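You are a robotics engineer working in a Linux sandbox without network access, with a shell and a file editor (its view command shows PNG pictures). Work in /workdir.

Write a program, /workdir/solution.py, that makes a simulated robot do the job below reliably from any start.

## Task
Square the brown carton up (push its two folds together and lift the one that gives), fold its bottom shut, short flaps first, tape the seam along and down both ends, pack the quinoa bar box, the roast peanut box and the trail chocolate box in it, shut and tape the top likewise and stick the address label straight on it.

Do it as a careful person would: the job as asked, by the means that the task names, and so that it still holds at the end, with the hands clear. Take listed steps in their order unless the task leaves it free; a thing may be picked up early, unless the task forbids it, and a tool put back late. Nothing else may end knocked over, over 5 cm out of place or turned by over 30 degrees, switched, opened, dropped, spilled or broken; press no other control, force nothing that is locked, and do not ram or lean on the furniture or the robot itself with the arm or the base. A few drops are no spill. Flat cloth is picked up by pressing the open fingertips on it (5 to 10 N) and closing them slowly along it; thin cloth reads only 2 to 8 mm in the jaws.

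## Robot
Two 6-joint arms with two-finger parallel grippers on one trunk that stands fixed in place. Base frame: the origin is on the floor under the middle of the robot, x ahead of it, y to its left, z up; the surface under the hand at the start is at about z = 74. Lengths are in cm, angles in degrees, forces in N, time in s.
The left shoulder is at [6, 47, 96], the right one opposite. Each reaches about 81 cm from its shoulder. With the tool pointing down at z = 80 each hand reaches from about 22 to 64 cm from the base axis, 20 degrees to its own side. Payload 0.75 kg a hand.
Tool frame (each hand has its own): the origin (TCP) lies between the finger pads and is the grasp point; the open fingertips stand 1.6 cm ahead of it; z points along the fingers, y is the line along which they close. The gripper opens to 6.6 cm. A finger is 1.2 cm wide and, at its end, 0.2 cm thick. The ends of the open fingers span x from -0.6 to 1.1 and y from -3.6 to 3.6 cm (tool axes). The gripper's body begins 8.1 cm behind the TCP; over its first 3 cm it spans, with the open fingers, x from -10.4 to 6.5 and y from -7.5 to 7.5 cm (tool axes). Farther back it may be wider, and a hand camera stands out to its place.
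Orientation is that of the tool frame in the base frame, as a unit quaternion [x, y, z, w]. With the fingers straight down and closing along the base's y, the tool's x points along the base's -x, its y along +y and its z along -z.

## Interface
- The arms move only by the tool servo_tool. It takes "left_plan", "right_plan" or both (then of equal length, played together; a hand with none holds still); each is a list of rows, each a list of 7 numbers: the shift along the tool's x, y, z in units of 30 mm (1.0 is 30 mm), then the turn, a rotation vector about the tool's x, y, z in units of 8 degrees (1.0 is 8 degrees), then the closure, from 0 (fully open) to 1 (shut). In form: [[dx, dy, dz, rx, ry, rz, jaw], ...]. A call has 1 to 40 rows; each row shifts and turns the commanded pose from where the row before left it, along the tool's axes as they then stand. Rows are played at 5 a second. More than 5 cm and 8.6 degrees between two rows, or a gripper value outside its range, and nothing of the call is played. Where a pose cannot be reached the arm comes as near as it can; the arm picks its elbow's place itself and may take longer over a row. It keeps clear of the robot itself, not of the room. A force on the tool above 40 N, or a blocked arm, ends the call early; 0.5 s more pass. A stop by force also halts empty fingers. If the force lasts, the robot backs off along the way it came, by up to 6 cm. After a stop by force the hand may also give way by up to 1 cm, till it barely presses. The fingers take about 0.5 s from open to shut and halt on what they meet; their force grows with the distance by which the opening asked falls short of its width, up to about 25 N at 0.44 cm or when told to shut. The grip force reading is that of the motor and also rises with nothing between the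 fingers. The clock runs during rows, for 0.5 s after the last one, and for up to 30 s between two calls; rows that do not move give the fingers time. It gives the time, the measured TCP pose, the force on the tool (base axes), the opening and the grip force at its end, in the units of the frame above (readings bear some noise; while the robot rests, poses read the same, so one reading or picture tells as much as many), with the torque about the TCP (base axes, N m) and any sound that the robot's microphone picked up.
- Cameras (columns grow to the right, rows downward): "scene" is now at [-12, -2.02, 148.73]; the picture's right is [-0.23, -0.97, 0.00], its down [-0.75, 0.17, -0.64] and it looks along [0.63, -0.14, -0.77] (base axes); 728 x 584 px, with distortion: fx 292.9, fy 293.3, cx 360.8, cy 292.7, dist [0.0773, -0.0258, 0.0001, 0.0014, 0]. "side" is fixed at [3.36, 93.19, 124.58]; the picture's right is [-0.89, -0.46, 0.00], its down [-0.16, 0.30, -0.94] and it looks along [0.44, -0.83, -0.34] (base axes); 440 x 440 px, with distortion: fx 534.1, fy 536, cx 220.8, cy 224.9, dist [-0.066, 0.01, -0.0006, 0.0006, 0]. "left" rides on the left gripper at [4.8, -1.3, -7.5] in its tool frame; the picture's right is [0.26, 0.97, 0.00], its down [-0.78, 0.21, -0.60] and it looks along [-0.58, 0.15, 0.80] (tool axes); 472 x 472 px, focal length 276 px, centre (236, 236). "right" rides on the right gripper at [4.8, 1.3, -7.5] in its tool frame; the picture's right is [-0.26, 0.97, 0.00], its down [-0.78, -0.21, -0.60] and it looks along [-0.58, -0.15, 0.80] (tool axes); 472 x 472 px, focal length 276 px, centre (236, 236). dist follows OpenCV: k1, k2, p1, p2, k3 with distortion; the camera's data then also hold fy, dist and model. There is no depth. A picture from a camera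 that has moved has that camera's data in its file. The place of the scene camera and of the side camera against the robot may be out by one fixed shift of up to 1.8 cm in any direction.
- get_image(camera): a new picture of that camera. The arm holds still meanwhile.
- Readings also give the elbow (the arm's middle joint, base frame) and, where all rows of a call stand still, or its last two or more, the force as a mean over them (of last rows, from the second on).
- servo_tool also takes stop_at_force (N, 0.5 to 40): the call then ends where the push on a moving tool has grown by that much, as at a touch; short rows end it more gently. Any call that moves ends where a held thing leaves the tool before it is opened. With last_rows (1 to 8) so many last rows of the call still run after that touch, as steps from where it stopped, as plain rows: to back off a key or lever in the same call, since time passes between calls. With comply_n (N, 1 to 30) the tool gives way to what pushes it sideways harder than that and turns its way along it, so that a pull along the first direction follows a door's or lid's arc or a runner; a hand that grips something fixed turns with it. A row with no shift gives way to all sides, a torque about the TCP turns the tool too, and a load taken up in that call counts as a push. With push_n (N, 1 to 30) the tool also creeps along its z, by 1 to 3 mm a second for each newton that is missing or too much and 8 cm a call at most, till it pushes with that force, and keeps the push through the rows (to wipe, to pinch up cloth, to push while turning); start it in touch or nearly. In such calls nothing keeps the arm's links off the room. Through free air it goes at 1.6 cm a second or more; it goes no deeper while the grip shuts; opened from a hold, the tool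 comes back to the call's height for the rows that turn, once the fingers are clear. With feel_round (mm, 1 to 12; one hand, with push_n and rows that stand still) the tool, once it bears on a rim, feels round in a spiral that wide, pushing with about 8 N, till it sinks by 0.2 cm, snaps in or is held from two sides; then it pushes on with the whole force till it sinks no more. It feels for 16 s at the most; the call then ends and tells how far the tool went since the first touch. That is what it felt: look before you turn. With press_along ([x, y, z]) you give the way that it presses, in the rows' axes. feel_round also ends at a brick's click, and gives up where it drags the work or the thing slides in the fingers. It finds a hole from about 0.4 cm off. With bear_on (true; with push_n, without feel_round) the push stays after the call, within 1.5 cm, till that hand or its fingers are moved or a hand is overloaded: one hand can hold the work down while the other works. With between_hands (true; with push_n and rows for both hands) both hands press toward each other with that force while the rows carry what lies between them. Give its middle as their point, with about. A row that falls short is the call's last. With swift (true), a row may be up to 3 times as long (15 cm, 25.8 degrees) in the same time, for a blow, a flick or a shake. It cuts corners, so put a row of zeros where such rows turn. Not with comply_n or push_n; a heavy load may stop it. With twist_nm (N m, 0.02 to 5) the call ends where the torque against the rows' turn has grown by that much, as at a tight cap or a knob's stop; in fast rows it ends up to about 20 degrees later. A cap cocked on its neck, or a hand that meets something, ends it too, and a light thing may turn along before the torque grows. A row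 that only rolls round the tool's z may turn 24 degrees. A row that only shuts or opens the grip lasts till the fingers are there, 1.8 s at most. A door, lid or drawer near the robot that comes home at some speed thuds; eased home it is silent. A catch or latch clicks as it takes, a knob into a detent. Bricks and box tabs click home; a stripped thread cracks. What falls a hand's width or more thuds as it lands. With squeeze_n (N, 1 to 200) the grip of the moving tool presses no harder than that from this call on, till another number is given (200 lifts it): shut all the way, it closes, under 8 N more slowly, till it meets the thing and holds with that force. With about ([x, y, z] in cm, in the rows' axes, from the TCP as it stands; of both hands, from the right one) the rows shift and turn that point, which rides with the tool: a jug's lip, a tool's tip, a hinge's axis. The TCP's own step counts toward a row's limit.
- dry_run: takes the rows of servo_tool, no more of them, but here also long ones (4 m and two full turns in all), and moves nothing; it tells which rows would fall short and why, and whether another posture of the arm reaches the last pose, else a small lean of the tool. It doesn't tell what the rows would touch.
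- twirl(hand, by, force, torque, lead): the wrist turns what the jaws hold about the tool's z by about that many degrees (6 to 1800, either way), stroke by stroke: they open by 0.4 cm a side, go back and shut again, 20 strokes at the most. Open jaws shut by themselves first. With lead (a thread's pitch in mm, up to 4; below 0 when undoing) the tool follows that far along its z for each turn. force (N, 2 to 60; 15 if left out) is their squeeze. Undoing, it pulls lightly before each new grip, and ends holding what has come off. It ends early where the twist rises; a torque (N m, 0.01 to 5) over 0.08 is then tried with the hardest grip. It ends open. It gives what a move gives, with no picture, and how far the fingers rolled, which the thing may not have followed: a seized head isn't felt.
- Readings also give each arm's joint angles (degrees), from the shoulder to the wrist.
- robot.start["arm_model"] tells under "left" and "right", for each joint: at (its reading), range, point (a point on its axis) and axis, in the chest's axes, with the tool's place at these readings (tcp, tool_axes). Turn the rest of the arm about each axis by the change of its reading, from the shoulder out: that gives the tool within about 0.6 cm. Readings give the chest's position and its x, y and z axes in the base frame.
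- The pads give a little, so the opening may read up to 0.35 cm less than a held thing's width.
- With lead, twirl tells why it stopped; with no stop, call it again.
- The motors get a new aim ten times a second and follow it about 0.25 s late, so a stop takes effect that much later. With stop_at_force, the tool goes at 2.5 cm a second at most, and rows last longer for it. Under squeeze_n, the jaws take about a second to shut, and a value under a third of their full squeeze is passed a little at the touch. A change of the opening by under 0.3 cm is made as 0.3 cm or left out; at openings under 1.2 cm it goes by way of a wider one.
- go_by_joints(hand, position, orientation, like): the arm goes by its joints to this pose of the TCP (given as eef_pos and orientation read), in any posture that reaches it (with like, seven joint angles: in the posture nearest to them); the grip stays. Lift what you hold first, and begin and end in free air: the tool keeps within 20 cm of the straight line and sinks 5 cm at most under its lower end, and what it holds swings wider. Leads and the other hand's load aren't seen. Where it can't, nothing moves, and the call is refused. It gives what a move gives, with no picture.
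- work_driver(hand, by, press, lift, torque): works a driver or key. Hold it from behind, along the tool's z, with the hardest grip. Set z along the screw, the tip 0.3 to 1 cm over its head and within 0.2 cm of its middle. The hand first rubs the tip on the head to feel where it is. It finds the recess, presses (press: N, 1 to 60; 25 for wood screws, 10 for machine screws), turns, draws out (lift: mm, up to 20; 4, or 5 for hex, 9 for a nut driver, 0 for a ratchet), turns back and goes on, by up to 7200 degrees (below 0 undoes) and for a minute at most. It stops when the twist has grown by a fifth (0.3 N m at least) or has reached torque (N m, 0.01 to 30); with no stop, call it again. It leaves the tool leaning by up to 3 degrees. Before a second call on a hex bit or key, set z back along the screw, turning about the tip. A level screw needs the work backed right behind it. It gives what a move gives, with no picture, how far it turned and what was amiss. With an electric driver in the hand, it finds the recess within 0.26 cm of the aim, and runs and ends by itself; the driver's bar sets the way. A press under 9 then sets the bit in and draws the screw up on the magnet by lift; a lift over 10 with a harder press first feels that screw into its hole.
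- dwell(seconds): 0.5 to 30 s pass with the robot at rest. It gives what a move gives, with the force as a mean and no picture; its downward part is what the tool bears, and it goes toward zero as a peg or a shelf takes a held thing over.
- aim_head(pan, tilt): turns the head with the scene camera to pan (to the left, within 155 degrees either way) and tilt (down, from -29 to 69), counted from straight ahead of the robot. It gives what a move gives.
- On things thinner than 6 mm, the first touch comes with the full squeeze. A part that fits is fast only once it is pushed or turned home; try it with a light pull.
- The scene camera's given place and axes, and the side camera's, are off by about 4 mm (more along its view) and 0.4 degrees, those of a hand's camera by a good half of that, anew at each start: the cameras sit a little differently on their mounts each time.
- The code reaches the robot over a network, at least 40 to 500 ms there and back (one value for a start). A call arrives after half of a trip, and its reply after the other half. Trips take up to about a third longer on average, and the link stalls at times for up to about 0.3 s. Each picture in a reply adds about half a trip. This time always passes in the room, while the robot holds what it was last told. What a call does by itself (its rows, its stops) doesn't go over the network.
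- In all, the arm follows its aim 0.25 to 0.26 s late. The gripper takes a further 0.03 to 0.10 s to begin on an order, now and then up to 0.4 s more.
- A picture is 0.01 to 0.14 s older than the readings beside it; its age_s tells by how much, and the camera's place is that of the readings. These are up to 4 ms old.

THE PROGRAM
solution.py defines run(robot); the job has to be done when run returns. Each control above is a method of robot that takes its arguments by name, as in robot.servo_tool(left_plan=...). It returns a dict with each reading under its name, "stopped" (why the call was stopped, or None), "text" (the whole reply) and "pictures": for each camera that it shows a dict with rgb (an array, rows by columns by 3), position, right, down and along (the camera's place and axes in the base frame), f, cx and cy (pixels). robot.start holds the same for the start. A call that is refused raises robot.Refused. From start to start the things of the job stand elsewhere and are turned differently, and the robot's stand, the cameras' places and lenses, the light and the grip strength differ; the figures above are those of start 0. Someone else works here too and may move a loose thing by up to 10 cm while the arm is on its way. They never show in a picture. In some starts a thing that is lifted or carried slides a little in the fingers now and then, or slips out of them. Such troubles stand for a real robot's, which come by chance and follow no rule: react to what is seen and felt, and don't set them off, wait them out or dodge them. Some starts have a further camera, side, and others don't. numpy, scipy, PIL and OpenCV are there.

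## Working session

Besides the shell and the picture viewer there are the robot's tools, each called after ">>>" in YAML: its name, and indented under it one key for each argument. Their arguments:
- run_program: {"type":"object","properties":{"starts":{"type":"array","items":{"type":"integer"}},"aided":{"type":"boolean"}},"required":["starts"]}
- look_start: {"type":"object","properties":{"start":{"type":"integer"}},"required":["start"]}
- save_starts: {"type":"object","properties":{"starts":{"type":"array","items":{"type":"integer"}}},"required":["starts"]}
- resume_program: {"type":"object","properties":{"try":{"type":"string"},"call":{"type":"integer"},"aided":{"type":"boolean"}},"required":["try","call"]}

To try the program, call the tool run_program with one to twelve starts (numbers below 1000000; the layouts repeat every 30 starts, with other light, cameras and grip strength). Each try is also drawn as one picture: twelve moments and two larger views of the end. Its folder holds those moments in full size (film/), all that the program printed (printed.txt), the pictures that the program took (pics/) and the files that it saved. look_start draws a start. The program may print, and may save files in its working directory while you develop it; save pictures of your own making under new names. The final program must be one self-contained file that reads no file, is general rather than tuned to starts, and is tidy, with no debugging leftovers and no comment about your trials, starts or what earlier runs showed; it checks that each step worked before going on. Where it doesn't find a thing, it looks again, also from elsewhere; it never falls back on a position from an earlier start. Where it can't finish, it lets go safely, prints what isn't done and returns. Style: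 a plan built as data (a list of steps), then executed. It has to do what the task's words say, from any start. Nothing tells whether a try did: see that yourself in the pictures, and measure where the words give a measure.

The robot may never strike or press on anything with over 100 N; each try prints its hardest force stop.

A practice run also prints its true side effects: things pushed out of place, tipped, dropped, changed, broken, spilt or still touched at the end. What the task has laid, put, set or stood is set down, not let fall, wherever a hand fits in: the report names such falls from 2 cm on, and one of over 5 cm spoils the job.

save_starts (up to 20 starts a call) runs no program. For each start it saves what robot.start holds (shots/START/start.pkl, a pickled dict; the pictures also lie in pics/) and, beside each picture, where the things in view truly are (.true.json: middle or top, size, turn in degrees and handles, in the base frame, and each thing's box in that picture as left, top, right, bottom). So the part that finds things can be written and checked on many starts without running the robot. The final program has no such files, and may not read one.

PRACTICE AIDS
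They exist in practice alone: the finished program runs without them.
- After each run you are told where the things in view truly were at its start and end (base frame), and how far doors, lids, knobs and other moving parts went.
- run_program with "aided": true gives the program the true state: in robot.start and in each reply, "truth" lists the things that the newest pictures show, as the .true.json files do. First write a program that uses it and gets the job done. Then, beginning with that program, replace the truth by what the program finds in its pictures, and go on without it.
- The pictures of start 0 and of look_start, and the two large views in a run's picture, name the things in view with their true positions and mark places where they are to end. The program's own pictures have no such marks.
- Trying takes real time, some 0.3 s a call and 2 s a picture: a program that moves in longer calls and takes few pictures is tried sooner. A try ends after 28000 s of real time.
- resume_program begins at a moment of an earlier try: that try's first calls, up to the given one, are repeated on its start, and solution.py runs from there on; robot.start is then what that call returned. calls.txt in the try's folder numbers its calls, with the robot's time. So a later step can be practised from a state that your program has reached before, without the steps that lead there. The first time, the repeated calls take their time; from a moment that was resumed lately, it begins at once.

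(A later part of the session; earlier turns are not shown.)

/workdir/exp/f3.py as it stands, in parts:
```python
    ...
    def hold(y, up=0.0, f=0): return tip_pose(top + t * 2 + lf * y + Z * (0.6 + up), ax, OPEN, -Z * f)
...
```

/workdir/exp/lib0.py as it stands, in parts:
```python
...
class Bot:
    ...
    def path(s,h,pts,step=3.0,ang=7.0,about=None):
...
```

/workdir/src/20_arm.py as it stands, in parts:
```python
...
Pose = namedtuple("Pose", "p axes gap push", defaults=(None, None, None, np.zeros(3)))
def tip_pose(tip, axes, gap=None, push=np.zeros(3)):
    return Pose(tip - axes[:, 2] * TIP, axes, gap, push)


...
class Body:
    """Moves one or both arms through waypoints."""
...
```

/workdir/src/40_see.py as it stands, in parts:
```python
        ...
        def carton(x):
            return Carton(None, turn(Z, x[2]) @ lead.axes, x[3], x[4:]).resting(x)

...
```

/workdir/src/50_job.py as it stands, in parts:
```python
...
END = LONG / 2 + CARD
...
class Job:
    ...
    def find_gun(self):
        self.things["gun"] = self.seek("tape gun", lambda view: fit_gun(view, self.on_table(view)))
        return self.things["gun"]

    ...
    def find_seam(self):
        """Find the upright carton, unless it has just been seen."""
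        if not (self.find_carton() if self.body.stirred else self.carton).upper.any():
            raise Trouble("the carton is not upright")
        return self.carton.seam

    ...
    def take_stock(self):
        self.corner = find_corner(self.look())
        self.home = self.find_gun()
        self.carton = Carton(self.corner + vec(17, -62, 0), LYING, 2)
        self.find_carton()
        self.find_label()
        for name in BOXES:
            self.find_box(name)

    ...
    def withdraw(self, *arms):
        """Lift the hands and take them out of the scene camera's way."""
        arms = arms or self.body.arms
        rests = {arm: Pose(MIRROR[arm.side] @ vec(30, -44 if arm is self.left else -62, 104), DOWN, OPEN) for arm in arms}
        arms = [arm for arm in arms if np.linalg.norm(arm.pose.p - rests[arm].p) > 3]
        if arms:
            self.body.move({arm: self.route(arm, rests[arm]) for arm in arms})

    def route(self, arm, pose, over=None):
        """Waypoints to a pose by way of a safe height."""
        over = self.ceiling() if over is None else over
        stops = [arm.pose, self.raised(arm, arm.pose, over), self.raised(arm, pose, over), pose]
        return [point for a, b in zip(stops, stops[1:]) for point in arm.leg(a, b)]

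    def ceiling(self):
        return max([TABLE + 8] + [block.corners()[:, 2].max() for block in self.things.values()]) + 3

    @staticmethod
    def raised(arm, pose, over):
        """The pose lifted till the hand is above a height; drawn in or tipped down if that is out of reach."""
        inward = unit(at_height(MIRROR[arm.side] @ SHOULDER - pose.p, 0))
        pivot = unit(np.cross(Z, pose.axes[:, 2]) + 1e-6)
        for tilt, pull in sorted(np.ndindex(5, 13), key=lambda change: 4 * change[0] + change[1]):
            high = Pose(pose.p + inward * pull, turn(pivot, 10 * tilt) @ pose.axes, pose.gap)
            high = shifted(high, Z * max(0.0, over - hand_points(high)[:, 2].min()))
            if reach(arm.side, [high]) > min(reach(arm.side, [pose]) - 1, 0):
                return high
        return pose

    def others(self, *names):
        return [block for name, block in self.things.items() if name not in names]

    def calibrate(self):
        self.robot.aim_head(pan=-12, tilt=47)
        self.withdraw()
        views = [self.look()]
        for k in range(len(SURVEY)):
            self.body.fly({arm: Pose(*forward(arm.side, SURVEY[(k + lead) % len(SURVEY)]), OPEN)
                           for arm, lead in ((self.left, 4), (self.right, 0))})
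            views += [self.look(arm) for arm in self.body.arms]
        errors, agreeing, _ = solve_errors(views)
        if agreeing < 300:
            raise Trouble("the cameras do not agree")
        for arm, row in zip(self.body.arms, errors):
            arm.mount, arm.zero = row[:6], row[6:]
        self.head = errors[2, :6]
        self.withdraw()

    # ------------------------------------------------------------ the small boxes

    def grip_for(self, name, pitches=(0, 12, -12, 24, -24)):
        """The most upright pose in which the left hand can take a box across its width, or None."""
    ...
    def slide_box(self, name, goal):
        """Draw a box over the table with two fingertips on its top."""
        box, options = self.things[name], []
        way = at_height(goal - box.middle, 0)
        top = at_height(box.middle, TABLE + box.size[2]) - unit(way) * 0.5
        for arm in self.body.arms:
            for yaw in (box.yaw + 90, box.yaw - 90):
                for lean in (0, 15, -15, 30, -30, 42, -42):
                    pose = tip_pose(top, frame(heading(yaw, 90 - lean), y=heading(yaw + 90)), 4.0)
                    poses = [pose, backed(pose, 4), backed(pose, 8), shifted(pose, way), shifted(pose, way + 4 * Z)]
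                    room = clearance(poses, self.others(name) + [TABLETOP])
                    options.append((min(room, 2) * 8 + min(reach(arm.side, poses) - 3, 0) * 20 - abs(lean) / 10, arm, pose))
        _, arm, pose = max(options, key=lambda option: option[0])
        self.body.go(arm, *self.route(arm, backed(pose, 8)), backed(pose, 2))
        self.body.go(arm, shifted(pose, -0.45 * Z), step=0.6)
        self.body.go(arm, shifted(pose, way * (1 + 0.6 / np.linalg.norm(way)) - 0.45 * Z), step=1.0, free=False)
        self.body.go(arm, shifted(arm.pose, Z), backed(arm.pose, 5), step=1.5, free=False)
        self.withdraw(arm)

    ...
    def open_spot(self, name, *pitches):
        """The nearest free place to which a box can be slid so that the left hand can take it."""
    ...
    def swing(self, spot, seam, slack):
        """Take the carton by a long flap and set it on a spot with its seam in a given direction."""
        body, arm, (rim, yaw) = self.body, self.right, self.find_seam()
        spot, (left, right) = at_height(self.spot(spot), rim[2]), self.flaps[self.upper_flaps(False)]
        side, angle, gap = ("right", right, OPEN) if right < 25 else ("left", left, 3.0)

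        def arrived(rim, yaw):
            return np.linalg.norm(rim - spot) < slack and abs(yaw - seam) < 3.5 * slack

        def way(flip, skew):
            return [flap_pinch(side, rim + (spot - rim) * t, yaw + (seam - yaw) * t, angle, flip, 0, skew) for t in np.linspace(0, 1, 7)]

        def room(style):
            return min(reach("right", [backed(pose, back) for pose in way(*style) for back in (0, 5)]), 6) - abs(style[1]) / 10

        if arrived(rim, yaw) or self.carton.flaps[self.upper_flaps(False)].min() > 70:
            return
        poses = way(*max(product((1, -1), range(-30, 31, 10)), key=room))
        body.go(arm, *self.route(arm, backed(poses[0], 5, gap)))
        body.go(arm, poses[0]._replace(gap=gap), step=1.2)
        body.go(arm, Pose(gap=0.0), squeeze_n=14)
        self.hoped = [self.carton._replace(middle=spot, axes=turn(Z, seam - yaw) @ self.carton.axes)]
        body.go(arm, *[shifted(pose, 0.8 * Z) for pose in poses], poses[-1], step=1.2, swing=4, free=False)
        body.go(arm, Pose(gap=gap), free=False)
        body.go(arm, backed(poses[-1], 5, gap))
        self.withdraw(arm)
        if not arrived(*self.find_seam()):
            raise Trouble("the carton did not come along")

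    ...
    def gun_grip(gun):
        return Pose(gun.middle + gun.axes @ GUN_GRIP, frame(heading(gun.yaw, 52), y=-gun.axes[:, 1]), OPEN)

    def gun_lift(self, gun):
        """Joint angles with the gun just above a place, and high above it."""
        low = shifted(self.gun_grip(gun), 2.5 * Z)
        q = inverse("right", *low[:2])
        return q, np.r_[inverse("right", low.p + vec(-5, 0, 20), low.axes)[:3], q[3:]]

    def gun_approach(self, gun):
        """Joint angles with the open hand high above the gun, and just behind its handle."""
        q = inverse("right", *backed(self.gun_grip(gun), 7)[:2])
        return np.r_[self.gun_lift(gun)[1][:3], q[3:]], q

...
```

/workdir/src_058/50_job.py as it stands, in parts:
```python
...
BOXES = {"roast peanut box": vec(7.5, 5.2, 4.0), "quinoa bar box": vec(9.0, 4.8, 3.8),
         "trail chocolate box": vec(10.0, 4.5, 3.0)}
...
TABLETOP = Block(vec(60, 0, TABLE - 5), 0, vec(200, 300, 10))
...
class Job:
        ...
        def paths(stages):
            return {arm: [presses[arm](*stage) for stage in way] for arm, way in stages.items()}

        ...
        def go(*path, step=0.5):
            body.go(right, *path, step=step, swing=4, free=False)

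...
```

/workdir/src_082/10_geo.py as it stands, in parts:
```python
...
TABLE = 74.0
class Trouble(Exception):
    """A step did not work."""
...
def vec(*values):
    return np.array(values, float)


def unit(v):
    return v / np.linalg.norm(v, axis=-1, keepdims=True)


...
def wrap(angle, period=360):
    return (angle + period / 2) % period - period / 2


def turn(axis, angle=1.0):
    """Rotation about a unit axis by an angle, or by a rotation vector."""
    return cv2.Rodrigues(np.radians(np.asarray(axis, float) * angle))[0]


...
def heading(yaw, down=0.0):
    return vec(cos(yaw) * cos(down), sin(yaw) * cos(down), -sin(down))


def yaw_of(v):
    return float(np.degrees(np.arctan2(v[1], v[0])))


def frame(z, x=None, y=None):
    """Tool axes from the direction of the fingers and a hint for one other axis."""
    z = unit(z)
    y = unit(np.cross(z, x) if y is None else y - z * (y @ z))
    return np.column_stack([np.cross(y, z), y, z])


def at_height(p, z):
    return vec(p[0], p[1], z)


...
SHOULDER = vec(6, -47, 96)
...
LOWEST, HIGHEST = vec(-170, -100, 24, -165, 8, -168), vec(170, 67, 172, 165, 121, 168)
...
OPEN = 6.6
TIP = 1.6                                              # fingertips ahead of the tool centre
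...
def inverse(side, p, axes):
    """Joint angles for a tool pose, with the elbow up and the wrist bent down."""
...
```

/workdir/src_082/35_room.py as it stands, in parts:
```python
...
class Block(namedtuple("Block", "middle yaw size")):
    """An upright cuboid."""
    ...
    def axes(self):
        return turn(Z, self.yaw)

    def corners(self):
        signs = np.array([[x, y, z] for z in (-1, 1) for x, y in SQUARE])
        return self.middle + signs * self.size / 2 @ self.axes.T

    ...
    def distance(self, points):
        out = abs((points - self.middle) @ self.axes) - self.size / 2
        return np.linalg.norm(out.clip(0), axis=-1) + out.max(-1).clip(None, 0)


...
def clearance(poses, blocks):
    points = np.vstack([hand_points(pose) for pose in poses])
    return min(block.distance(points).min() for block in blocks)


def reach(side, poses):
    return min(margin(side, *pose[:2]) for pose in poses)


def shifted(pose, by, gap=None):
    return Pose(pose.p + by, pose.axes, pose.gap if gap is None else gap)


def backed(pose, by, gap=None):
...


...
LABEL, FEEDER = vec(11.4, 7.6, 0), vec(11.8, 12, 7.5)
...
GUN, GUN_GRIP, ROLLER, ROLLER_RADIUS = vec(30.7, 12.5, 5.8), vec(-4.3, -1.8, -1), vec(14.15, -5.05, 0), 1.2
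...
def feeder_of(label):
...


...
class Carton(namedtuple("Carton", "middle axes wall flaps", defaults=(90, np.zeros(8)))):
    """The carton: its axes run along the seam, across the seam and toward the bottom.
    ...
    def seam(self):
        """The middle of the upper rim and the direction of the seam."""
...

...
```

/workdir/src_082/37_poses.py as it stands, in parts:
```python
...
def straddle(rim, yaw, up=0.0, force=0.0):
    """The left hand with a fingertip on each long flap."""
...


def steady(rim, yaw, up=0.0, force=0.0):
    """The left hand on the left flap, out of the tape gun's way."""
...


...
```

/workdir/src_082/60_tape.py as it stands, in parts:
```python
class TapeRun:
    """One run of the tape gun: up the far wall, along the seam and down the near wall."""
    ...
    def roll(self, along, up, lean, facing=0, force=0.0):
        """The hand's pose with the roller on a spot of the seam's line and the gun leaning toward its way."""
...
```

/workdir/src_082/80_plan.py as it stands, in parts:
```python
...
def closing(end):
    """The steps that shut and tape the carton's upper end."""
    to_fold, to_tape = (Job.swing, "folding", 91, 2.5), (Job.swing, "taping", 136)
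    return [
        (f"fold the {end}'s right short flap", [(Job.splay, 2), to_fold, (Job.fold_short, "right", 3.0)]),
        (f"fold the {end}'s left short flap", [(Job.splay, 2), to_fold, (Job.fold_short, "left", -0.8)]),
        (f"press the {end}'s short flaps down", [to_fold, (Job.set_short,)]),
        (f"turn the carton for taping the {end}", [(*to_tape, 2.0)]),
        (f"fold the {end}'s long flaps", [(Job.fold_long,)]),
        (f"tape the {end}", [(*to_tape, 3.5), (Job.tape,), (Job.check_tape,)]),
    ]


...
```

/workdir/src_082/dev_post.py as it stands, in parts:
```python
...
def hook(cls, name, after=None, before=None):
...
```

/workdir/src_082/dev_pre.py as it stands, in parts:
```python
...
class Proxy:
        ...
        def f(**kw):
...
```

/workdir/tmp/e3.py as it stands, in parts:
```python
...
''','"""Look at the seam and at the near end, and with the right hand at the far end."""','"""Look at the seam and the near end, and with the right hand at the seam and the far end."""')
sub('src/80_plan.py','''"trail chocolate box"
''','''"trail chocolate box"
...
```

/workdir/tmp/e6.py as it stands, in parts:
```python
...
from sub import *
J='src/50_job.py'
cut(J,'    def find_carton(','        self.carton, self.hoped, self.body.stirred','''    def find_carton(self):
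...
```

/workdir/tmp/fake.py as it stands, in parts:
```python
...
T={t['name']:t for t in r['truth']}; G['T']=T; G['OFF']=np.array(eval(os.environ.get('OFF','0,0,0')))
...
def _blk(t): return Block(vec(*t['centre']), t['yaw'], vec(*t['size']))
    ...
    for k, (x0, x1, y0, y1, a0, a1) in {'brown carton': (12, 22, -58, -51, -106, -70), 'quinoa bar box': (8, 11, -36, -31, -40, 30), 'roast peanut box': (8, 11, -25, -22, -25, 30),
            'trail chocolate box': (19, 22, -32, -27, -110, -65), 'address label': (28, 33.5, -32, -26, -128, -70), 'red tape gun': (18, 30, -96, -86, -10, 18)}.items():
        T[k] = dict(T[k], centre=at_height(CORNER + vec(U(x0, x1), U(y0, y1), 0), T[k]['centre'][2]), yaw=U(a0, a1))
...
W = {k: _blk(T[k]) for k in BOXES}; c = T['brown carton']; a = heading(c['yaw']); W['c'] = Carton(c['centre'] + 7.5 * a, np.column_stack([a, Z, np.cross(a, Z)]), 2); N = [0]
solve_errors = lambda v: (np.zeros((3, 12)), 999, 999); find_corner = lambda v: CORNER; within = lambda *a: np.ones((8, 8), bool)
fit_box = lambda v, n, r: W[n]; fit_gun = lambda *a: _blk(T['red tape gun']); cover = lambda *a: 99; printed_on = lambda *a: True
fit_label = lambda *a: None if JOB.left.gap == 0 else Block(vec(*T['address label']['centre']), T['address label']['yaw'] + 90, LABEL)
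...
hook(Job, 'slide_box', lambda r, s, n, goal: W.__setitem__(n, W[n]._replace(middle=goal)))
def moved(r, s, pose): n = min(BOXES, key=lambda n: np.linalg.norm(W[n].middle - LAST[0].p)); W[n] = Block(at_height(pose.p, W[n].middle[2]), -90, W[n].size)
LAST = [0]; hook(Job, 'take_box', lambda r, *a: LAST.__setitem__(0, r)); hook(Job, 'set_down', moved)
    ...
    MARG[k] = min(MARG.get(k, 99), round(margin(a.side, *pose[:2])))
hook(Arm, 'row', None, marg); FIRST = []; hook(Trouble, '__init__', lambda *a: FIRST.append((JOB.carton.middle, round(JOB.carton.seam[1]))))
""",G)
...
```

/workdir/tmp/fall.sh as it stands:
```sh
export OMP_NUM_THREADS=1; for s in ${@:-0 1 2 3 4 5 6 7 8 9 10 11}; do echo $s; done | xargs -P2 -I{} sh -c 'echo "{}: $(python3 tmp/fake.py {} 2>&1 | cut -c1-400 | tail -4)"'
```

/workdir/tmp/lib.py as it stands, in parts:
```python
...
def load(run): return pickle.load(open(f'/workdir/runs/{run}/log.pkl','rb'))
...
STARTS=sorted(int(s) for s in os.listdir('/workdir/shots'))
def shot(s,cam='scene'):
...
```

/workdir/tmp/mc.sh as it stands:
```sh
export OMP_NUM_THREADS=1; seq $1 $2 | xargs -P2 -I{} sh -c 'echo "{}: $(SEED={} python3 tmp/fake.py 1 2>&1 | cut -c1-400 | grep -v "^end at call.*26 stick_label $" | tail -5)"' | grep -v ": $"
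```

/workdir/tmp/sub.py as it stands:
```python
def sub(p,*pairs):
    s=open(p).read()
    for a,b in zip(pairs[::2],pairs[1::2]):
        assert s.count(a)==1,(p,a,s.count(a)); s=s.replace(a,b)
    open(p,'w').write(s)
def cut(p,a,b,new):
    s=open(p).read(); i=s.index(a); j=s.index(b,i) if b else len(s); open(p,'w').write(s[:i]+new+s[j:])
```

```bash
cd /workdir && sed -i "s/round(JOB.carton.seam\[1\]))))/round(JOB.carton.seam[1]), JOB.home[:2], JOB.things.get('trail chocolate box', '  ')[:2])))/" tmp/fake.py; for s in 5 11 13 25 31; do SEED=$s python3 tmp/fake.py 1 | tail -2 | cut -c1-230; done; cat > tmp/tr.py <<'E'
import sys; sys.path.insert(0,'tmp')
from lib import *
gun=Block(vec(55,-60,76.9),0,GUN); grip=Job.gun_grip(gun); hold=grip.axes.T@gun.axes@turn(Y,10)
class O: pass
j=O(); j.body=None; j.right=O(); j.right.lever=hold@(ROLLER-GUN_GRIP); j.gun_hold=hold; t=TapeRun(j)
for z in (86.6,79.4):
 for x,ys in ((36.5,(-18,-16,-14.5,-12,-10)),(40,(-16,-14,-12,-10,-8)),(42,(-16,-14,-12,-10,-8)),(44.5,(-16,-14,-12,-10,-8))):
  for yaw in (130,136,142):
    o=[]
    for y in ys:
        j.carton=Carton(vec(x,y,z),turn(Z,yaw)); rim=j.carton.seam[0]
        R=[reach('right',[t.roll(*s)]) for s in ((END+1.2,0,50),(END+.8,0,56,90),(END+.5,-1.9,62,90),(-END-2.5,-5,-25,-90))]
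        L=[reach('left',[p]) for p in (straddle(rim,yaw,6),steady(rim,yaw,4))]
        o.append(' '.join('%3d'%min(v,30) for v in R+L))
    print(z,x,yaw,' |'.join(o))
E
python3 tmp/tr.py
```

```text
[32.9 35.9 74. ] (array([ 42.1, -10.7,  86.5]), 137, (array([ 56.8, -53.3,  76.9]), -8.29752403717443), (array([56.9, 28.4, 75.5]), -90)) 'take_gun', ''), ('go', ''), ('move', '')] L lag[0. 0. 0.] F[-1. -0.  0.] R lag[0. 0. 0.] F[

[32.  35.5 74. ] (array([ 42.8, -10.8,  86.5]), 132, (array([ 56.1, -52.3,  76.9]), 5.374107528360737), (array([56. , 28. , 75.5]), -90)) 'steer', ''), ('insist', ''), ('move', '')] L lag[0. 0. 0.] F[-1. -0.  0.] R lag[0. 0. 0.] F

[33. 26. 74.] (array([ 42. , -10.3,  86.5]), 133, (array([ 52.4, -61.9,  76.9]), 3.940287433310342), (array([57. , 18.5, 75.5]), -90)) 'steer', ''), ('insist', ''), ('move', '')] L lag[0. 0. 0.] F[-1. -0.  0.] R lag[0. 0. 0.] F[0.

[32.  24.8 74. ] (array([ 40.1, -11.1,  86.5]), 132, (array([ 59.5, -68.4,  76.9]), 1.5817383177180862), (array([56. , 17.3, 75.5]), -90)) 'steer', ''), ('insist', ''), ('move', '')] L lag[0. 0. 0.] F[-1. -0.  0.] R lag[0. 0. 0.] 

[33.1 24.9 74. ] (array([ 52.9, -37.2,  74.6]), 98, (array([ 54.7, -70.9,  76.9]), 13.589138237733629), (array([55. , -3.6, 75.5]), -100.54848055002365)) 'slide_box', ''), ('go', ''), ('move', '')] L lag[0. 0. 0.] F[-1. -0.  0.] R

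86.6 36.5 130  30  28  26  30   7   6 | 29  26  23  30  21  19 | 28  24  18  30  29  12 | 16   6   3  30  30   7 | -4 -12 -12  30  30  18
86.6 36.5 136  30  30  30  30   0  19 | 30  30  30  30  17  18 | 30  30  28  30  26   9 | 30  27  22  30  30  21 | 25  19  15  30  30  15
86.6 36.5 142  30  30  30  30 -12  19 | 30  30  30  30  11  16 | 30  30  30  30  21   6 | 30  30  30  30  30  20 | 30  30  26  30  30  24
86.6 40 130  30  29  23  30  12  -4 | 28  22  18  30  24  13 | 17   8   6  30  30   6 | -3 -12 -12  30  30  17 |-12 -12 -12  30  30   8
86.6 40 136  30  30  30  30   7  15 | 30  30  27  30  21  11 | 30  28  23  30  30  21 | 26  20  17  30  30  15 | 13   4   3  30  30  22
86.6 40 142  30  30  30  30  -3  14 | 30  30  30  30  16   9 | 30  30  30  30  27  19 | 30  30  27  30  30  12 | 30  27  22  30  30  20
86.6 42 130  30  28  23  30   3 -12 | 28  22  18  30  18  -2 | 16   7   6  30  28  13 | -6 -12 -12  30  30  21 |-12 -12 -12  30  30  16
86.6 42 136  30  30  30  30  -4   2 | 30  30  28  30  15  16 | 30  28  23  30  26  11 | 26  21  17  30  30  20 | 13   5   4  30  30  13
86.6 42 142  30  30  30  25 -12  16 | 30  30  30  25  10  15 | 30  30  30  24  22   8 | 30  30  28  22  30  19 | 30  28  23  21  30  10
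86.6 44.5 130  30  28  23  30 -12 -12 | 27  22  17  30   9 -12 | 15   6   5  30  22 -12 |-12 -12 -12  30  30   8 |-12 -12 -12  30  30  19
86.6 44.5 136  30  30  30  29 -12 -12 | 30  30  28  29   5  -2 | 30  28  23  28  19  13 | 25  21  17  27  29   6 | 12   4   4  26  30  17
86.6 44.5 142  30  30  30   8 -12   0 | 30  30  30   7  -3  15 | 30  30  30   5  15  11 | 30  30  28   3  26  20 | 30  28  23  -1  30  14
79.4 36.5 130  30  29  22  30  19  12 | 30  25  18  30  24  10 | 29  21  14  30  27  14 | 23  14   6  30  30  12 | 17   2 -12  30  29   7
79.4 36.5 136  30  30  29  30  16  11 | 30  30  25  30  22   9 | 30  29  23  30  26  13 | 30  24  17  30  30  11 | 27  19  12  30  30  15
79.4 36.5 142  30  30  30  30  12  10 | 30  30  30  30  20   7 | 30  30  29  30  24  12 | 30  30  25  30  29  17 | 30  27  21  30  30   9
79.4 40 130  30  25  19  30  20   9 | 28  20  14  30  25   6 | 23  15   7  30  29  12 | 17   4 -12  30  30   7 |  0 -12 -12  30  28  12
79.4 40 136  30  30  26  30  18   8 | 30  29  22  30  24  14 | 30  24  18  30  28  11 | 27  20  13  30  30  15 | 22  14   6  30  30  11
79.4 40 142  30  30  30  30  16   7 | 30  30  29  29  22  13 | 30  30  26  29  26   9 | 30  28  22  29  30  14 | 30  24  18  28  30  18
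79.4 42 130  30  25  19  30  17  -2 | 28  20  14  30  23   9 | 23  15   7  30  27  14 | 17   4 -12  30  30  11 | -1 -12 -12  30  29   6
79.4 42 136  30  30  26  30  16  11 | 30  29  23  30  21   8 | 30  25  18  30  26  14 | 27  20  13  30  30  10 | 22  14   7  30  30  14
79.4 42 142  30  30  30  25  12  10 | 30  30  30  25  19   7 | 30  30  26  25  24  13 | 30  29  22  24  28   8 | 30  24  18  23  30  13
79.4 44.5 130  30  25  18  30  12 -12 | 28  20  14  30  19 -12 | 22  14   7  30  24   7 | 16   3 -12  30  28  13 | -6 -12 -12  30  30   9
79.4 44.5 136  30  30  26  27   8  -1 | 30  29  23  27  18   9 | 30  25  18  26  23   6 | 27  20  13  26  27  12 | 22  14   7  25  30   7
79.4 44.5 142  30  30  30  18   0  10 | 30  30  30  18  16   9 | 30  30  27  18  21  14 | 30  29  23  17  26  11 | 30  24  18  16  30  15
```

```bash
cd /workdir && cat > tmp/gr.py <<'E'
import sys; sys.path.insert(0,'tmp')
from lib import *
seen={}
for s in STARTS:
    v,T=shot(s)
    if 'red tape gun' in T: seen[s%30]=(T['red tape gun']['centre'][:2],T['red tape gun']['yaw'])
for d in sorted(glob.glob('runs/*/log.pkl')):
    try:
        L=pickle.load(open(d,'rb')); h=L['snaps']['end']['job']['home']; s=int(d.split('start')[1].split('/')[0])%30
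        if s not in seen: seen[s]=(h[1][:2],round(h[2]))
    except Exception as e: pass
for s,(c,y) in sorted(seen.items()): print(s,c,y,'rel',round(y-yaw_of(vec(*c)-SHOULDER[:2])))
j=Job.__new__(Job)
for c in ((50,-52),(56.8,-53.3),(62,-60),(47,-64)):
  print(c)
  for rel in range(-20,50,5):
    g=Block(vec(*c,76.9),yaw_of(vec(*c)-SHOULDER[:2])+rel,GUN); P=j.gun_grip(g)
    print('  ',rel,inverse('right',*P[:2]),round(reach('right',[P,backed(P,7),shifted(P,2.5*Z)])))
E
python3 tmp/gr.py
```

```text
0 [52.6, -70.8] -12.0 rel 15
1 [58.7, -69.9] 14.0 rel 37
3 [51.3, -49.6] 15.0 rel 18
5 [56.2, -69.1] -6.0 rel 18
6 [53.6, -67.4] 11.0 rel 34
9 [49.2, -62.9] 3.0 rel 23
11 [55.4, -56.6] 6.0 rel 17
12 [ 63.  -60.2] -3 rel 10
(50, -52)
   -20 [   1.6   26.8  134.7 -132.5   23.1  -22.3] 12
   -15 [  -1.2   26.5  135.7 -145.3   22.   -16.4] 10
   -10 [  -4.2   26.3  136.2 -158.7   21.2  -10.2] 6
   -5 [  -7.2   26.3  136.3 -172.5   20.7   -3.6] -8
   0 [-10.2  26.4 136.  173.4  20.4   3.2] -8
   5 [-13.1  26.6 135.3 159.3  20.5  10.3] 6
   10 [-15.8  27.  134.1 145.3  21.   17.4] 9
   15 [-18.3  27.5 132.6 131.8  21.9  24.3] 11
   20 [-20.6  28.2 130.7 119.1  23.3  30.7] 13
   25 [-22.6  29.  128.5 107.5  25.1  36.3] 16
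   30 [-24.2  29.9 126.   97.1  27.3  41.1] 19
   35 [-25.6  31.  123.3  88.   29.9  44.8] 22
   40 [-26.7  32.1 120.3  80.1  32.8  47.7] 25
   45 [-27.5  33.4 117.1  73.2  36.   49.9] 28
(56.8, -53.3)
   -20 [  -0.6   32.4  119.6 -113.    17.4  -44.6] 8
   -15 [  -2.9   32.1  120.5 -127.1   14.7  -36.7] 5
   -10 [  -5.2   31.8  121.1 -144.6   12.6  -25.4] 2
   -5 [  -7.6   31.8  121.2 -165.9   11.2  -10.4] -1
   0 [-10.   31.9 120.9 170.3  10.9   7.2] -5
   5 [-12.4  32.2 120.1 147.1  11.7  24.2] 1
   10 [-14.6  32.7 118.9 127.5  13.5  37.8] 4
   15 [-16.7  33.3 117.4 111.8  16.   47.6] 7
   20 [-18.6  34.1 115.5  99.4  19.   54.3] 11
   25 [-20.3  35.1 113.2  89.4  22.4  58.8] 14
   30 [-21.7  36.2 110.5  81.2  26.   61.8] 18
   35 [-23.   37.4 107.6  74.4  29.7  63.8] 22
   40 [-24.   38.8 104.4  68.5  33.7  64.9] 26
   45 [-24.8  40.3 100.9  63.4  37.7  65.5] 27
(62, -60)
   -20 [ -7.6  38.9 104.2 -83.8  15.5 -75.8] 7
   -15 [ -9.5  38.4 105.3 -91.   11.3 -74.1] 3
   -10 [ -11.5   38.2  105.8 -101.4    7.2  -69.3] -1
   -5 [ -13.6   38.1  106.  -125.6    3.4  -50.8] -5
   0 [-15.6  38.3 105.6 140.1   2.4  37.9] -6
   5 [-17.6  38.6 104.8 100.2   5.9  72.3] -2
   10 [-19.5  39.1 103.6  87.6  10.   79.3] 2
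   15 [-21.3  39.9 101.9  80.   14.3  81.7] 6
   20 [-22.9  40.8  99.8  74.1  18.6  82.4] 11
   25 [-24.4  41.9  97.3  69.1  23.   82.4] 15
   30 [-25.7  43.2  94.4  64.7  27.5  82.1] 19
   35 [-26.8  44.7  91.1  60.8  32.   81.4] 22
   40 [-27.8  46.4  87.4  57.3  36.7  80.7] 21
   45 [-28.5  48.2  83.3  54.1  41.4  79.8] 19
(47, -64)
   -20 [ -14.5   26.9  134.5 -132.3   23.   -22.6] 12
   -15 [ -17.3   26.6  135.4 -145.2   21.9  -16.6] 10
   -10 [ -20.2   26.4  136.  -158.6   21.1  -10.3] 6
   -5 [ -23.2   26.3  136.1 -172.5   20.5   -3.7] -7
   0 [-26.2  26.5 135.8 173.4  20.3   3.3] -8
   5 [-29.1  26.7 135.  159.2  20.4  10.4] 6
   10 [-31.8  27.1 133.9 145.1  20.9  17.6] 9
   15 [-34.3  27.6 132.4 131.6  21.8  24.6] 11
   20 [-36.6  28.3 130.5 118.9  23.2  31. ] 13
   25 [-38.5  29.1 128.3 107.3  25.   36.6] 16
   30 [-40.2  30.  125.8  96.9  27.3  41.3] 19
   35 [-41.6  31.1 123.1  87.8  29.9  45.1] 22
   40 [-42.7  32.2 120.1  79.9  32.8  48. ] 25
   45 [-43.5  33.5 116.9  73.1  36.   50.1] 28
```

```bash
cd /workdir && grep -n -A22 "def fetch_gun" src_073/50_job.py src_078/50_job.py | head -60; grep -n "fetch_gun" src_073/*.py; cat > tmp/gr2.py <<'E'
import sys; sys.path.insert(0,'tmp')
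from lib import *
j=Job.__new__(Job)
for r in (36,40,44,48,52,56,60,64,68):
  o=[]
  for rel in range(0,70,5):
    g=Block(at_height(SHOULDER+r*heading(-10),76.9),rel-10,GUN); P=j.gun_grip(g)
    Q=np.array([*j.gun_lift(g),*j.gun_approach(g),inverse('right',*P[:2])]); o.append(round(min((Q-LOWEST).min(),(HIGHEST-Q).min())))
  print(r,o,[round(reach('right',[Pose(g.middle+g.axes@vec(-5.5,-1.8,0.3)+Z*u,frame(heading(g.yaw,p),y=-g.axes[:,1]*s)) for u in (0,6) for g in [g._replace(yaw=-10)]])) for p in (90,80) for s in (1,-1)])
E
python3 tmp/gr2.py
```

```text
src_073/50_job.py:594:    def fetch_gun(self):
src_073/50_job.py-595-        """Bring a stray gun home: let it hang from the end of its handle, then lay it down on its proper side."""
src_073/50_job.py-596-        body, arm, gun, home = self.body, self.right, self.things["gun"], self.home
src_073/50_job.py-597-        blocks = self.others("gun") + [TABLETOP, TRUNK, Block(gun.middle + gun.axes[:, 0] * 4, gun.yaw, vec(11, 12, 6))]
src_073/50_job.py-598-        options = []
src_073/50_job.py-599-        for along, lean, tilt, flip in product((-12.5, -10), range(-50, 51, 10), (0, 15, -15), (1, -1)):
src_073/50_job.py-600-            axes = turn(gun.axes[:, 0], tilt) @ frame(heading(gun.yaw, 90 - lean), y=flip * gun.axes[:, 1])
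src_073/50_job.py-601-            grip = Pose(at_height(gun.middle + gun.axes @ vec(along, -1.75 * self.gun_side, 0), 76.8), axes, OPEN)
src_073/50_job.py-602-            poses = [grip, backed(grip, 5), shifted(grip, 8 * Z)]
src_073/50_job.py-603-            room = min(reach("right", poses), 6) + 4 * min(clearance(poses, blocks), 1)
src_073/50_job.py-604-            options.append((room - abs(tilt) / 8 - abs(lean) / 30 - along / 2 - flip * self.gun_side / 2, grip, along, flip))
src_073/50_job.py-605-        _, grip, along, flip = max(options, key=lambda option: option[0])
src_073/50_job.py-606-        length, end = 15.35 - along, at_height(home.middle + home.axes @ vec(along, -1.75, 0), TABLE)
src_073/50_job.py-607-
src_073/50_job.py-608-        def lay(ahead, up, lean=35):
src_073/50_job.py-609-            return Pose(end + home.axes[:, 0] * ahead + Z * up, frame(heading(home.yaw, 90 - lean), y=flip * self.gun_side * home.axes[:, 1]), 0.0)
src_073/50_job.py-610-
src_073/50_job.py-611-        body.go(arm, *self.route(arm, backed(grip, 5)))
src_073/50_job.py-612-        body.go(arm, grip, step=1.0)
src_073/50_job.py-613-        body.go(arm, Pose(gap=0.0), squeeze_n=15)
src_073/50_job.py-614-        high = self.raised(arm, shifted(grip, 8 * Z, 0.0), TABLE + length + 1)
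src_073/50_job.py-615-        body.go(arm, shifted(grip, 8 * Z, 0.0), *arm.leg(shifted(grip, 8 * Z), high), step=1.5, free=False)
src_073/50_job.py-616-        body.go(arm, *arm.leg(high, lay(0, length + 3, 0)), lay(16, length + 3), step=2, swing=5)
--
src_078/50_job.py:636:    def fetch_gun(self):
src_078/50_job.py-637-        """Bring a stray gun home: let it hang from the end of its handle, then lay it down on its proper side."""
src_078/50_job.py-638-        body, arm, gun, home = self.body, self.right, self.things["gun"], self.home
src_078/50_job.py-639-        blocks = self.others("gun") + [TABLETOP, TRUNK, Block(gun.middle + gun.axes[:, 0] * 4, gun.yaw, vec(11, 12, 6))]
src_078/50_job.py-640-        options = []
src_078/50_job.py-641-        for along, lean, tilt, flip in product((-12.5, -10), range(-50, 51, 10), (0, 15, -15), (1, -1)):
src_078/50_job.py-642-            axes = turn(gun.axes[:, 0], tilt) @ frame(heading(gun.yaw, 90 - lean), y=flip * gun.axes[:, 1])
src_078/50_job.py-643-            grip = Pose(at_height(gun.middle + gun.axes @ vec(along, -1.75 * self.gun_side, 0), 76.8), axes, OPEN)
src_078/50_job.py-644-            poses = [grip, backed(grip, 5), shifted(grip, 8 * Z)]
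src_078/50_job.py-645-            room = min(reach("right", poses), 6) + 4 * min(clearance(poses, blocks), 1)
src_078/50_job.py-646-            options.append((room - abs(tilt) / 8 - abs(lean) / 30 - along / 2 - flip * self.gun_side / 2, grip, along, flip))
src_078/50_job.py-647-        _, grip, along, flip = max(options, key=lambda option: option[0])
src_078/50_job.py-648-        length, end = 15.35 - along, at_height(home.middle + home.axes @ vec(along, -1.75, 0), TABLE)
src_078/50_job.py-649-
src_078/50_job.py-650-        def lay(ahead, up, lean=35):
src_078/50_job.py-651-            return Pose(end + home.axes[:, 0] * ahead + Z * up, frame(heading(home.yaw, 90 - lean), y=flip * self.gun_side * home.axes[:, 1]), 0.0)
src_078/50_job.py-652-
src_078/50_job.py-653-        body.go(arm, *self.route(arm, backed(grip, 5)))
src_078/50_job.py-654-        body.go(arm, grip, step=1.0)
src_078/50_job.py-655-        body.go(arm, Pose(gap=0.0), squeeze_n=15)
src_078/50_job.py-656-        high = self.raised(arm, shifted(grip, 8 * Z, 0.0), TABLE + length + 1)
src_078/50_job.py-657-        body.go(arm, shifted(grip, 8 * Z, 0.0), *arm.leg(shifted(grip, 8 * Z), high), step=1.5, free=False)
src_078/50_job.py-658-        body.go(arm, *arm.leg(high, lay(0, length + 3, 0)), lay(16, length + 3), step=2, swing=5)
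src_073/50_job.py:594:    def fetch_gun(self):Traceback (most recent call last):
  File "/workdir/tmp/gr2.py", line 9, in <module>
    print(r,o,[round(reach('right',[Pose(g.middle+g.axes@vec(-5.5,-1.8,0.3)+Z*u,frame(heading(g.yaw,p),y=-g.axes[:,1]*s)) for u in (0,6) for g in [g._replace(yaw=-10)]])) for p in (90,80) for s in (1,-1)])
                                                                                                                                                   ^
UnboundLocalError: cannot access local variable 'g' where it is not associated with a value
```

```bash
cd /workdir && sed -i 's/ for g in \[g._replace(yaw=-10)\]//; s/^  print(r,o/  g=g._replace(yaw=-10); print(r,o/' tmp/gr2.py && python3 tmp/gr2.py
```

```text
36 [-9, 2, 12, 15, 18, 21, 22, 24, 26, 28, 30, 33, 35, 35] [-9, 24, -7, 9]
40 [-9, 3, 12, 15, 16, 18, 20, 23, 25, 28, 31, 34, 33, 32] [-9, 28, -8, 14]
44 [-8, 5, 9, 11, 14, 16, 19, 22, 25, 28, 31, 31, 29, 28] [-9, 33, -8, 18]
48 [-7, 4, 6, 9, 12, 15, 18, 22, 25, 29, 29, 27, 25, 23] [-10, 35, -9, 23]
52 [-4, 0, 3, 7, 11, 14, 18, 22, 26, 26, 24, 22, 20, 18] [-10, 29, -9, 28]
56 [-6, -2, 2, 6, 10, 15, 19, 23, 23, 21, 19, 17, 14, 12] [-10, 23, -10, 28]
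60 [-6, -2, 3, 7, 12, 16, 21, 19, 17, 15, 13, 10, 7, 3] [-10, 15, -10, 21]
64 [-3, 2, 6, 10, 15, 16, 15, 13, 10, 8, 4, 1, -5, -16] [-10, 4, -10, 14]
68 [-7, 8, 11, 12, 11, 9, 7, 4, 1, -4, -13, -16, -16, -16] [-13, -13, -10, 2]
```

```bash
cd /workdir && cat > tmp/e7.py <<'E'
import sys; sys.path.insert(0,'tmp')
from sub import *
J='src/50_job.py'
sub(J,'''        self.home = self.find_gun()
''','''        gun = self.find_gun()
        self.home = gun._replace(yaw=gun.yaw + np.clip(16 - self.gun_skew(gun), 0, 23))
''','''    def gun_lift(self, gun):
''','''    @staticmethod
    def gun_skew(gun):
        """By how much the gun points to the left of the right arm; the wrist needs some to take it from behind."""
        return wrap(gun.yaw - yaw_of(gun.middle - SHOULDER))

    def lay_gun_ready(self):
        """If the hand cannot take the gun as it lies, turn it on the table by its handle."""
        body, arm, gun, home = self.body, self.right, self.find_gun(), self.home

        def ready(gun):
            return self.gun_skew(gun) > min(13, self.gun_skew(home) - 4) and reach("right", [self.gun_grip(gun)]) > 1

        if ready(gun):
            return
        way = [Block(gun.middle + (home.middle - gun.middle) * t, gun.yaw + wrap(home.yaw - gun.yaw) * t, GUN) for t in np.linspace(0, 1.05, 4)]
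        poses = [Pose(place.middle + place.axes @ vec(-6, -1.8, 0.3), frame(heading(place.yaw, 85), y=place.axes[:, 1]), 0.0) for place in way]
        body.go(arm, *self.route(arm, backed(poses[0], 6, OPEN)))
        body.go(arm, poses[0]._replace(gap=OPEN), step=1.0)
        body.go(arm, Pose(gap=0.0), squeeze_n=200)
        body.go(arm, *poses, step=1.0, swing=3, free=False)
        body.go(arm, Pose(gap=OPEN), Pose(), backed(poses[-1], 6, OPEN), free=False)
        self.withdraw(arm)
        if not ready(self.find_gun()):
            raise Trouble("the tape gun does not lie ready to hand")

    def gun_lift(self, gun):
''','''        def arrived(rim, yaw):
            return np.linalg.norm(rim - spot) < slack and abs(yaw - seam) < 3.5 * slack
''','''        def miss(rim, yaw):
            return max(np.linalg.norm(rim - spot), abs(yaw - seam) / 2.4)
''','if arrived(rim, yaw) or','if miss(rim, yaw) < slack - self.attempt / 2 or','if not arrived(*self.find_seam()):','if miss(*self.find_seam()) > slack:')
sub('src/80_plan.py','"taping", 136)','"taping", 138)','[(*to_tape, 3.5), (Job.tape,)','[(*to_tape, 2.8), (Job.lay_gun_ready,), (Job.tape,)')
sub('tmp/fake.py',"fit_gun = lambda *a: _blk(T['red tape gun']);","W['g'] = _blk(T['red tape gun']); fit_gun = lambda *a: W['g']; hook(Job, 'withdraw', lambda *a: 'lay_gun_ready' in [f.name for f in traceback.extract_stack()] and W.update(g=JOB.home));")
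E
python3 tmp/e7.py; cat > tmp/sb.py <<'E'
import sys; sys.path.insert(0,'tmp')
from lib import *
R=np.random.default_rng(int(sys.argv[1])); U=R.uniform
class Rb:
    start={'left_joint angles':[0,0,0,110,0,70,0],'right_joint angles':[0,0,0,110,0,70,0],'left_opening':6.6,'right_opening':6.6,'left_force':[0,0,0],'right_force':[0,0,0]}
def move(s,paths,**k):
    for arm,path in paths.items():
        for p in path:
            p=Pose(*(o if n is None else n for o,n in zip(arm.pose,p)))
            if reach(arm.side,[p])<-2.5: raise Trouble('reach %s %s %s'%(arm.side,p.p,inverse(arm.side,*p[:2])))
            arm.q=inverse(arm.side,*p[:2]); LOW.append((clearance([p],j.others(name)),arm.side))
Body.move=move; name='trail chocolate box'; out=[]
for it in range(60):
    j=Job(Rb); c=j.corner=vec(*[(27,25.5),(32.5,25.5),(32.5,35.5)][it%3],74)+vec(U(-.7,.7),U(-.7,.7),0); LOW=[]
    j.things[name]=b=Block(c+vec(U(18.5,22),U(-32,-27),1.5),U(-110,-65),BOXES[name][0])
    while 1:
        l=Block(c+vec(U(28,33.5),U(-32,-26),7.5),U(-128,-70)+90,LABEL); f=feeder_of(l)
        if min(f.distance(b.corners()).min(),b.distance(f.corners()).min())>1.5: break
    j.things.update(label=l,feeder=f,a=Block(c+vec(5,-7.5,2),-90,vec(7.5,5.2,4)),b=Block(c+vec(14.5,-7.5,2),-90,vec(9,4.8,3.8)))
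    try:
        n=0
        while j.grip_for(name) is None and n<5:
            g=j.open_spot(name); j.slide_box(name,g); j.things[name]=j.things[name]._replace(middle=g); n+=1
        out.append(n)
        if LOW and min(LOW)[0]<0.5: print(it,c,b[:2],'close',min(LOW))
    except Trouble as e: print(it,c,b[:2],l[:2],g,e)
print(out)
E
OMP_NUM_THREADS=1 python3 tmp/sb.py 1 & OMP_NUM_THREADS=1 python3 tmp/sb.py 2; wait
```

```text
7 [33. 26. 74.] (array([54.6, -3.6, 75.5]), -97.66782251238268) (array([65.6, -4.3, 81.5]), -25.51734630454753) [46.8  4.1 75.5] reach right [45.7  4.4 77.7] [ 63.6  71.   33.5 -43.6  66.7  86.1]
25 [32.6 25.2 74. ] (array([53.9, -5.5, 75.5]), -106.6154999683518) (array([65.9, -3.6, 81.5]), 6.8858692578890555) [46.1  2.2 75.5] reach right [45.   2.6 77.7] [ 63.9  71.9  31.8 -43.5  73.6  92.3]
34 [33.1 25.7 74. ] (array([54. , -5.4, 75.5]), -108.92500337095348) (array([66.3, -4.2, 81.5]), 5.802851446362013) [46.2  2.3 75.5] reach left [53.3 -5.4 77.7] [ 54.2  71.   33.7 -33.6  44.2  53.2]
52 [32.4 26.1 74. ] (array([53.9, -4.8, 75.5]), -102.50375705633815) (array([65.4, -5. , 81.5]), 5.917966932280052) [46.1  3.  75.5] reach right [45.   3.3 77.7] [ 64.   70.2  35.3 -44.   69.6  90.7]
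[1, 1, 1, 1, 1, 1, 1, 1, 0, 1, 1, 0, 1, 1, 1, 1, 1, 1, 1, 1, 1, 1, 1, 1, 0, 1, 1, 1, 1, 1, 1, 1, 0, 1, 1, 1, 1, 1, 1, 0, 1, 0, 1, 1, 1, 1, 1, 1, 1, 1, 0, 1, 1, 0, 1, 0]
[1, 1, 1, 1, 1, 1, 1, 1, 1, 0, 1, 1, 1, 1, 0, 1, 1, 0, 0, 1, 0, 1, 1, 0, 1, 1, 1, 0, 1, 1, 1, 1, 1, 1, 1, 1, 1, 1, 1, 1, 1, 1, 1, 1, 0, 1, 1, 1, 1, 1, 1, 1, 1, 0, 1, 1, 1, 1, 1, 1]
```

```bash
cd /workdir && cat > tmp/e8.py <<'E'
import sys; sys.path.insert(0,'tmp')
from sub import *
J='src/50_job.py'
cut(J,'        way = at_height(goal - box.middle, 0)\n','        self.body.go(arm, *self.route(arm, backed(pose, 8))','''        whole = at_height(goal - box.middle, 0)
        top = at_height(box.middle, TABLE + box.size[2]) - unit(whole) * 0.5
        for arm, way, yaw, lean in product(self.body.arms, (whole, 0.6 * whole), (box.yaw + 90, box.yaw - 90), (0, 15, -15, 30, -30, 42, -42)):
            pose = tip_pose(top, frame(heading(yaw, 90 - lean), y=heading(yaw + 90)), 4.0)
            poses = [pose, backed(pose, 4), backed(pose, 8), shifted(pose, way), shifted(pose, way + 4 * Z)]
            room = min(clearance(poses, self.others(name) + [TABLETOP]), 2) * 8 + min(reach(arm.side, poses) - 3, 0) * 20
            options.append((room - abs(lean) / 10 - 2 * np.linalg.norm(whole - way), arm, way, pose))
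        _, arm, way, pose = max(options, key=lambda option: option[0])
''')
sub('tmp/sb.py',"j.things[name]=j.things[name]._replace(middle=g); n+=1","j.things[name]=j.things[name]._replace(middle=at_height(TIPS[-1],75.5)); n+=1","            arm.q=inverse","            k.get('step')==1.0 and TIPS.append(p.p+p.axes[:,2]*TIP); arm.q=inverse","Body.move=move;","Body.move=move; TIPS=[];")
E
python3 tmp/e8.py; OMP_NUM_THREADS=1 python3 tmp/sb.py 1 & OMP_NUM_THREADS=1 python3 tmp/sb.py 3; wait; sed -i "s/'red tape gun': (18, 30, -96, -86, -10, 18)/'red tape gun': (17, 31, -97, -86, -15, 18)/" tmp/fake.py; time sh tmp/mc.sh 1 48
```

```text
[1, 1, 1, 1, 1, 1, 1, 2, 1, 1, 1, 1, 1, 1, 0, 1, 1, 1, 1, 1, 1, 0, 1, 1, 1, 1, 1, 1, 1, 1, 1, 1, 1, 1, 1, 1, 1, 1, 1, 1, 2, 0, 1, 2, 1, 0, 1, 1, 1, 1, 1, 1, 1, 1, 1, 1, 1, 1, 1, 1]
[1, 1, 1, 1, 1, 1, 1, 2, 1, 0, 1, 1, 0, 1, 1, 1, 1, 1, 1, 1, 1, 1, 1, 1, 1, 2, 0, 1, 1, 1, 1, 1, 1, 1, 2, 0, 1, 1, 1, 1, 1, 1, 0, 1, 0, 1, 1, 1, 1, 1, 1, 1, 2, 1, 0, 1, 1, 0, 1, 0]
15: end at call 523 26 stick_label {('4 set_aside', 'right', 'feeder'): 0.3}
31: #92 4 set_aside TROUBLE the right arm cannot reach that far
GAVE UP move the trail chocolate box out of the way the right arm cannot reach that far
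end at call 97 4 set_aside 
[33.1 24.9 74. ] (array([ 52.9, -37.2,  74.6]), 98, (array([ 54.3, -71.9,  76.9]), np.float64(12.801484351614633)), (array([55. , -3.6, 75.5]), -100.54848055002365)) 'slide_box', ''), ('go', ''), ('move', '')] L lag[0. 0. 0.] F[-1. -0.  0.] R lag[0. 0. 0.] F[0. 0. 0.]
37: end at call 544 26 stick_label {('17 pack', 'left', 'platform'): 0.4}
44: end at call 519 26 stick_label {('14 turn_over', 'right', 'platform'): 0.8}
real	3m19.465s
user	6m9.853s
sys	0m2.901s
```

```bash
cd /workdir && python3 - <<'E'
import sys; sys.path.insert(0,'tmp')
from sub import *
sub('tmp/fake.py',"def moved(r, s, pose)","hook(Job, 'slide_box', None, lambda s, n, goal: ('pack' in s.robot.step or 'V' in os.environ) and print('SLIDE', n, s.things[n][:2], goal, s.things['carton'], s.things['feeder'][:2]))\ndef moved(r, s, pose)")
E
V=1 SEED=31 python3 tmp/fake.py 1 | head -1; SEED=37 python3 tmp/fake.py 1; sh tmp/fall.sh 0 1
```

```text
SLIDE quinoa bar box (array([ 41.2, -10.8,  75.9]), -27.642890253698308) [38.4 -8.  75.9] Block(middle=array([ 52.9, -37.2,  74.6]), yaw=-81.61260003020271, size=array([37.4, 25. ,  1.2])) (array([66. , -7.5, 77.8]), -21.478288267333497)
SLIDE quinoa bar box (array([47.3, 18.2, 75.9]), -90) [47.3 24.2 75.9] Block(middle=array([41.3,  3. , 82.9]), yaw=-9.404095069258492, size=array([22.9, 21.8, 17.9])) (array([67.3, -6.1, 77.8]), -21.608771529554957)
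SLIDE roast peanut box (array([37.8, 18.2, 76. ]), -90) [41.8 25.2 76. ] Block(middle=array([41.3,  3. , 82.9]), yaw=-9.404095069258492, size=array([22.9, 21.8, 17.9])) (array([67.3, -6.1, 77.8]), -21.608771529554957)
SLIDE trail chocolate box (array([56.8, 18.2, 75.5]), -90) [58.8 21.7 75.5] Block(middle=array([41.3,  3. , 82.9]), yaw=-9.404095069258492, size=array([22.9, 21.8, 17 {('17 pack', 'left', 'platform'): 0.4}
0: SLIDE roast peanut box (array([32., 18., 76.]), -90) [34.  21.5 76. ] Block(middle=array([34.3, -2.3, 82.9]), yaw=-8.000000000000009, size=array([23. , 21.8, 17.9])) (array([62.1, -3.9, 77.8]), -34.0)
end at call 524 26 stick_label 
1: SLIDE quinoa bar box (array([47. , 18. , 75.9]), -90) [44.9 23.6 75.9] Block(middle=array([39.8,  1.7, 82.9]), yaw=-8.000000000000009, size=array([23. , 21.8, 17.9])) (array([63.5, -4.4, 77.8]), 8.0)
SLIDE roast peanut box (array([37.5, 18. , 76. ]), -90) [41.5 24.9 76. ] Block(middle=array([39.8,  1.7, 82.9]), yaw=-8.000000000000009, size=array([23. , 21.8, 17.9])) (array([63.5, -4.4, 77.8]), 8.0)
end at call 532 26 stick_label 
```

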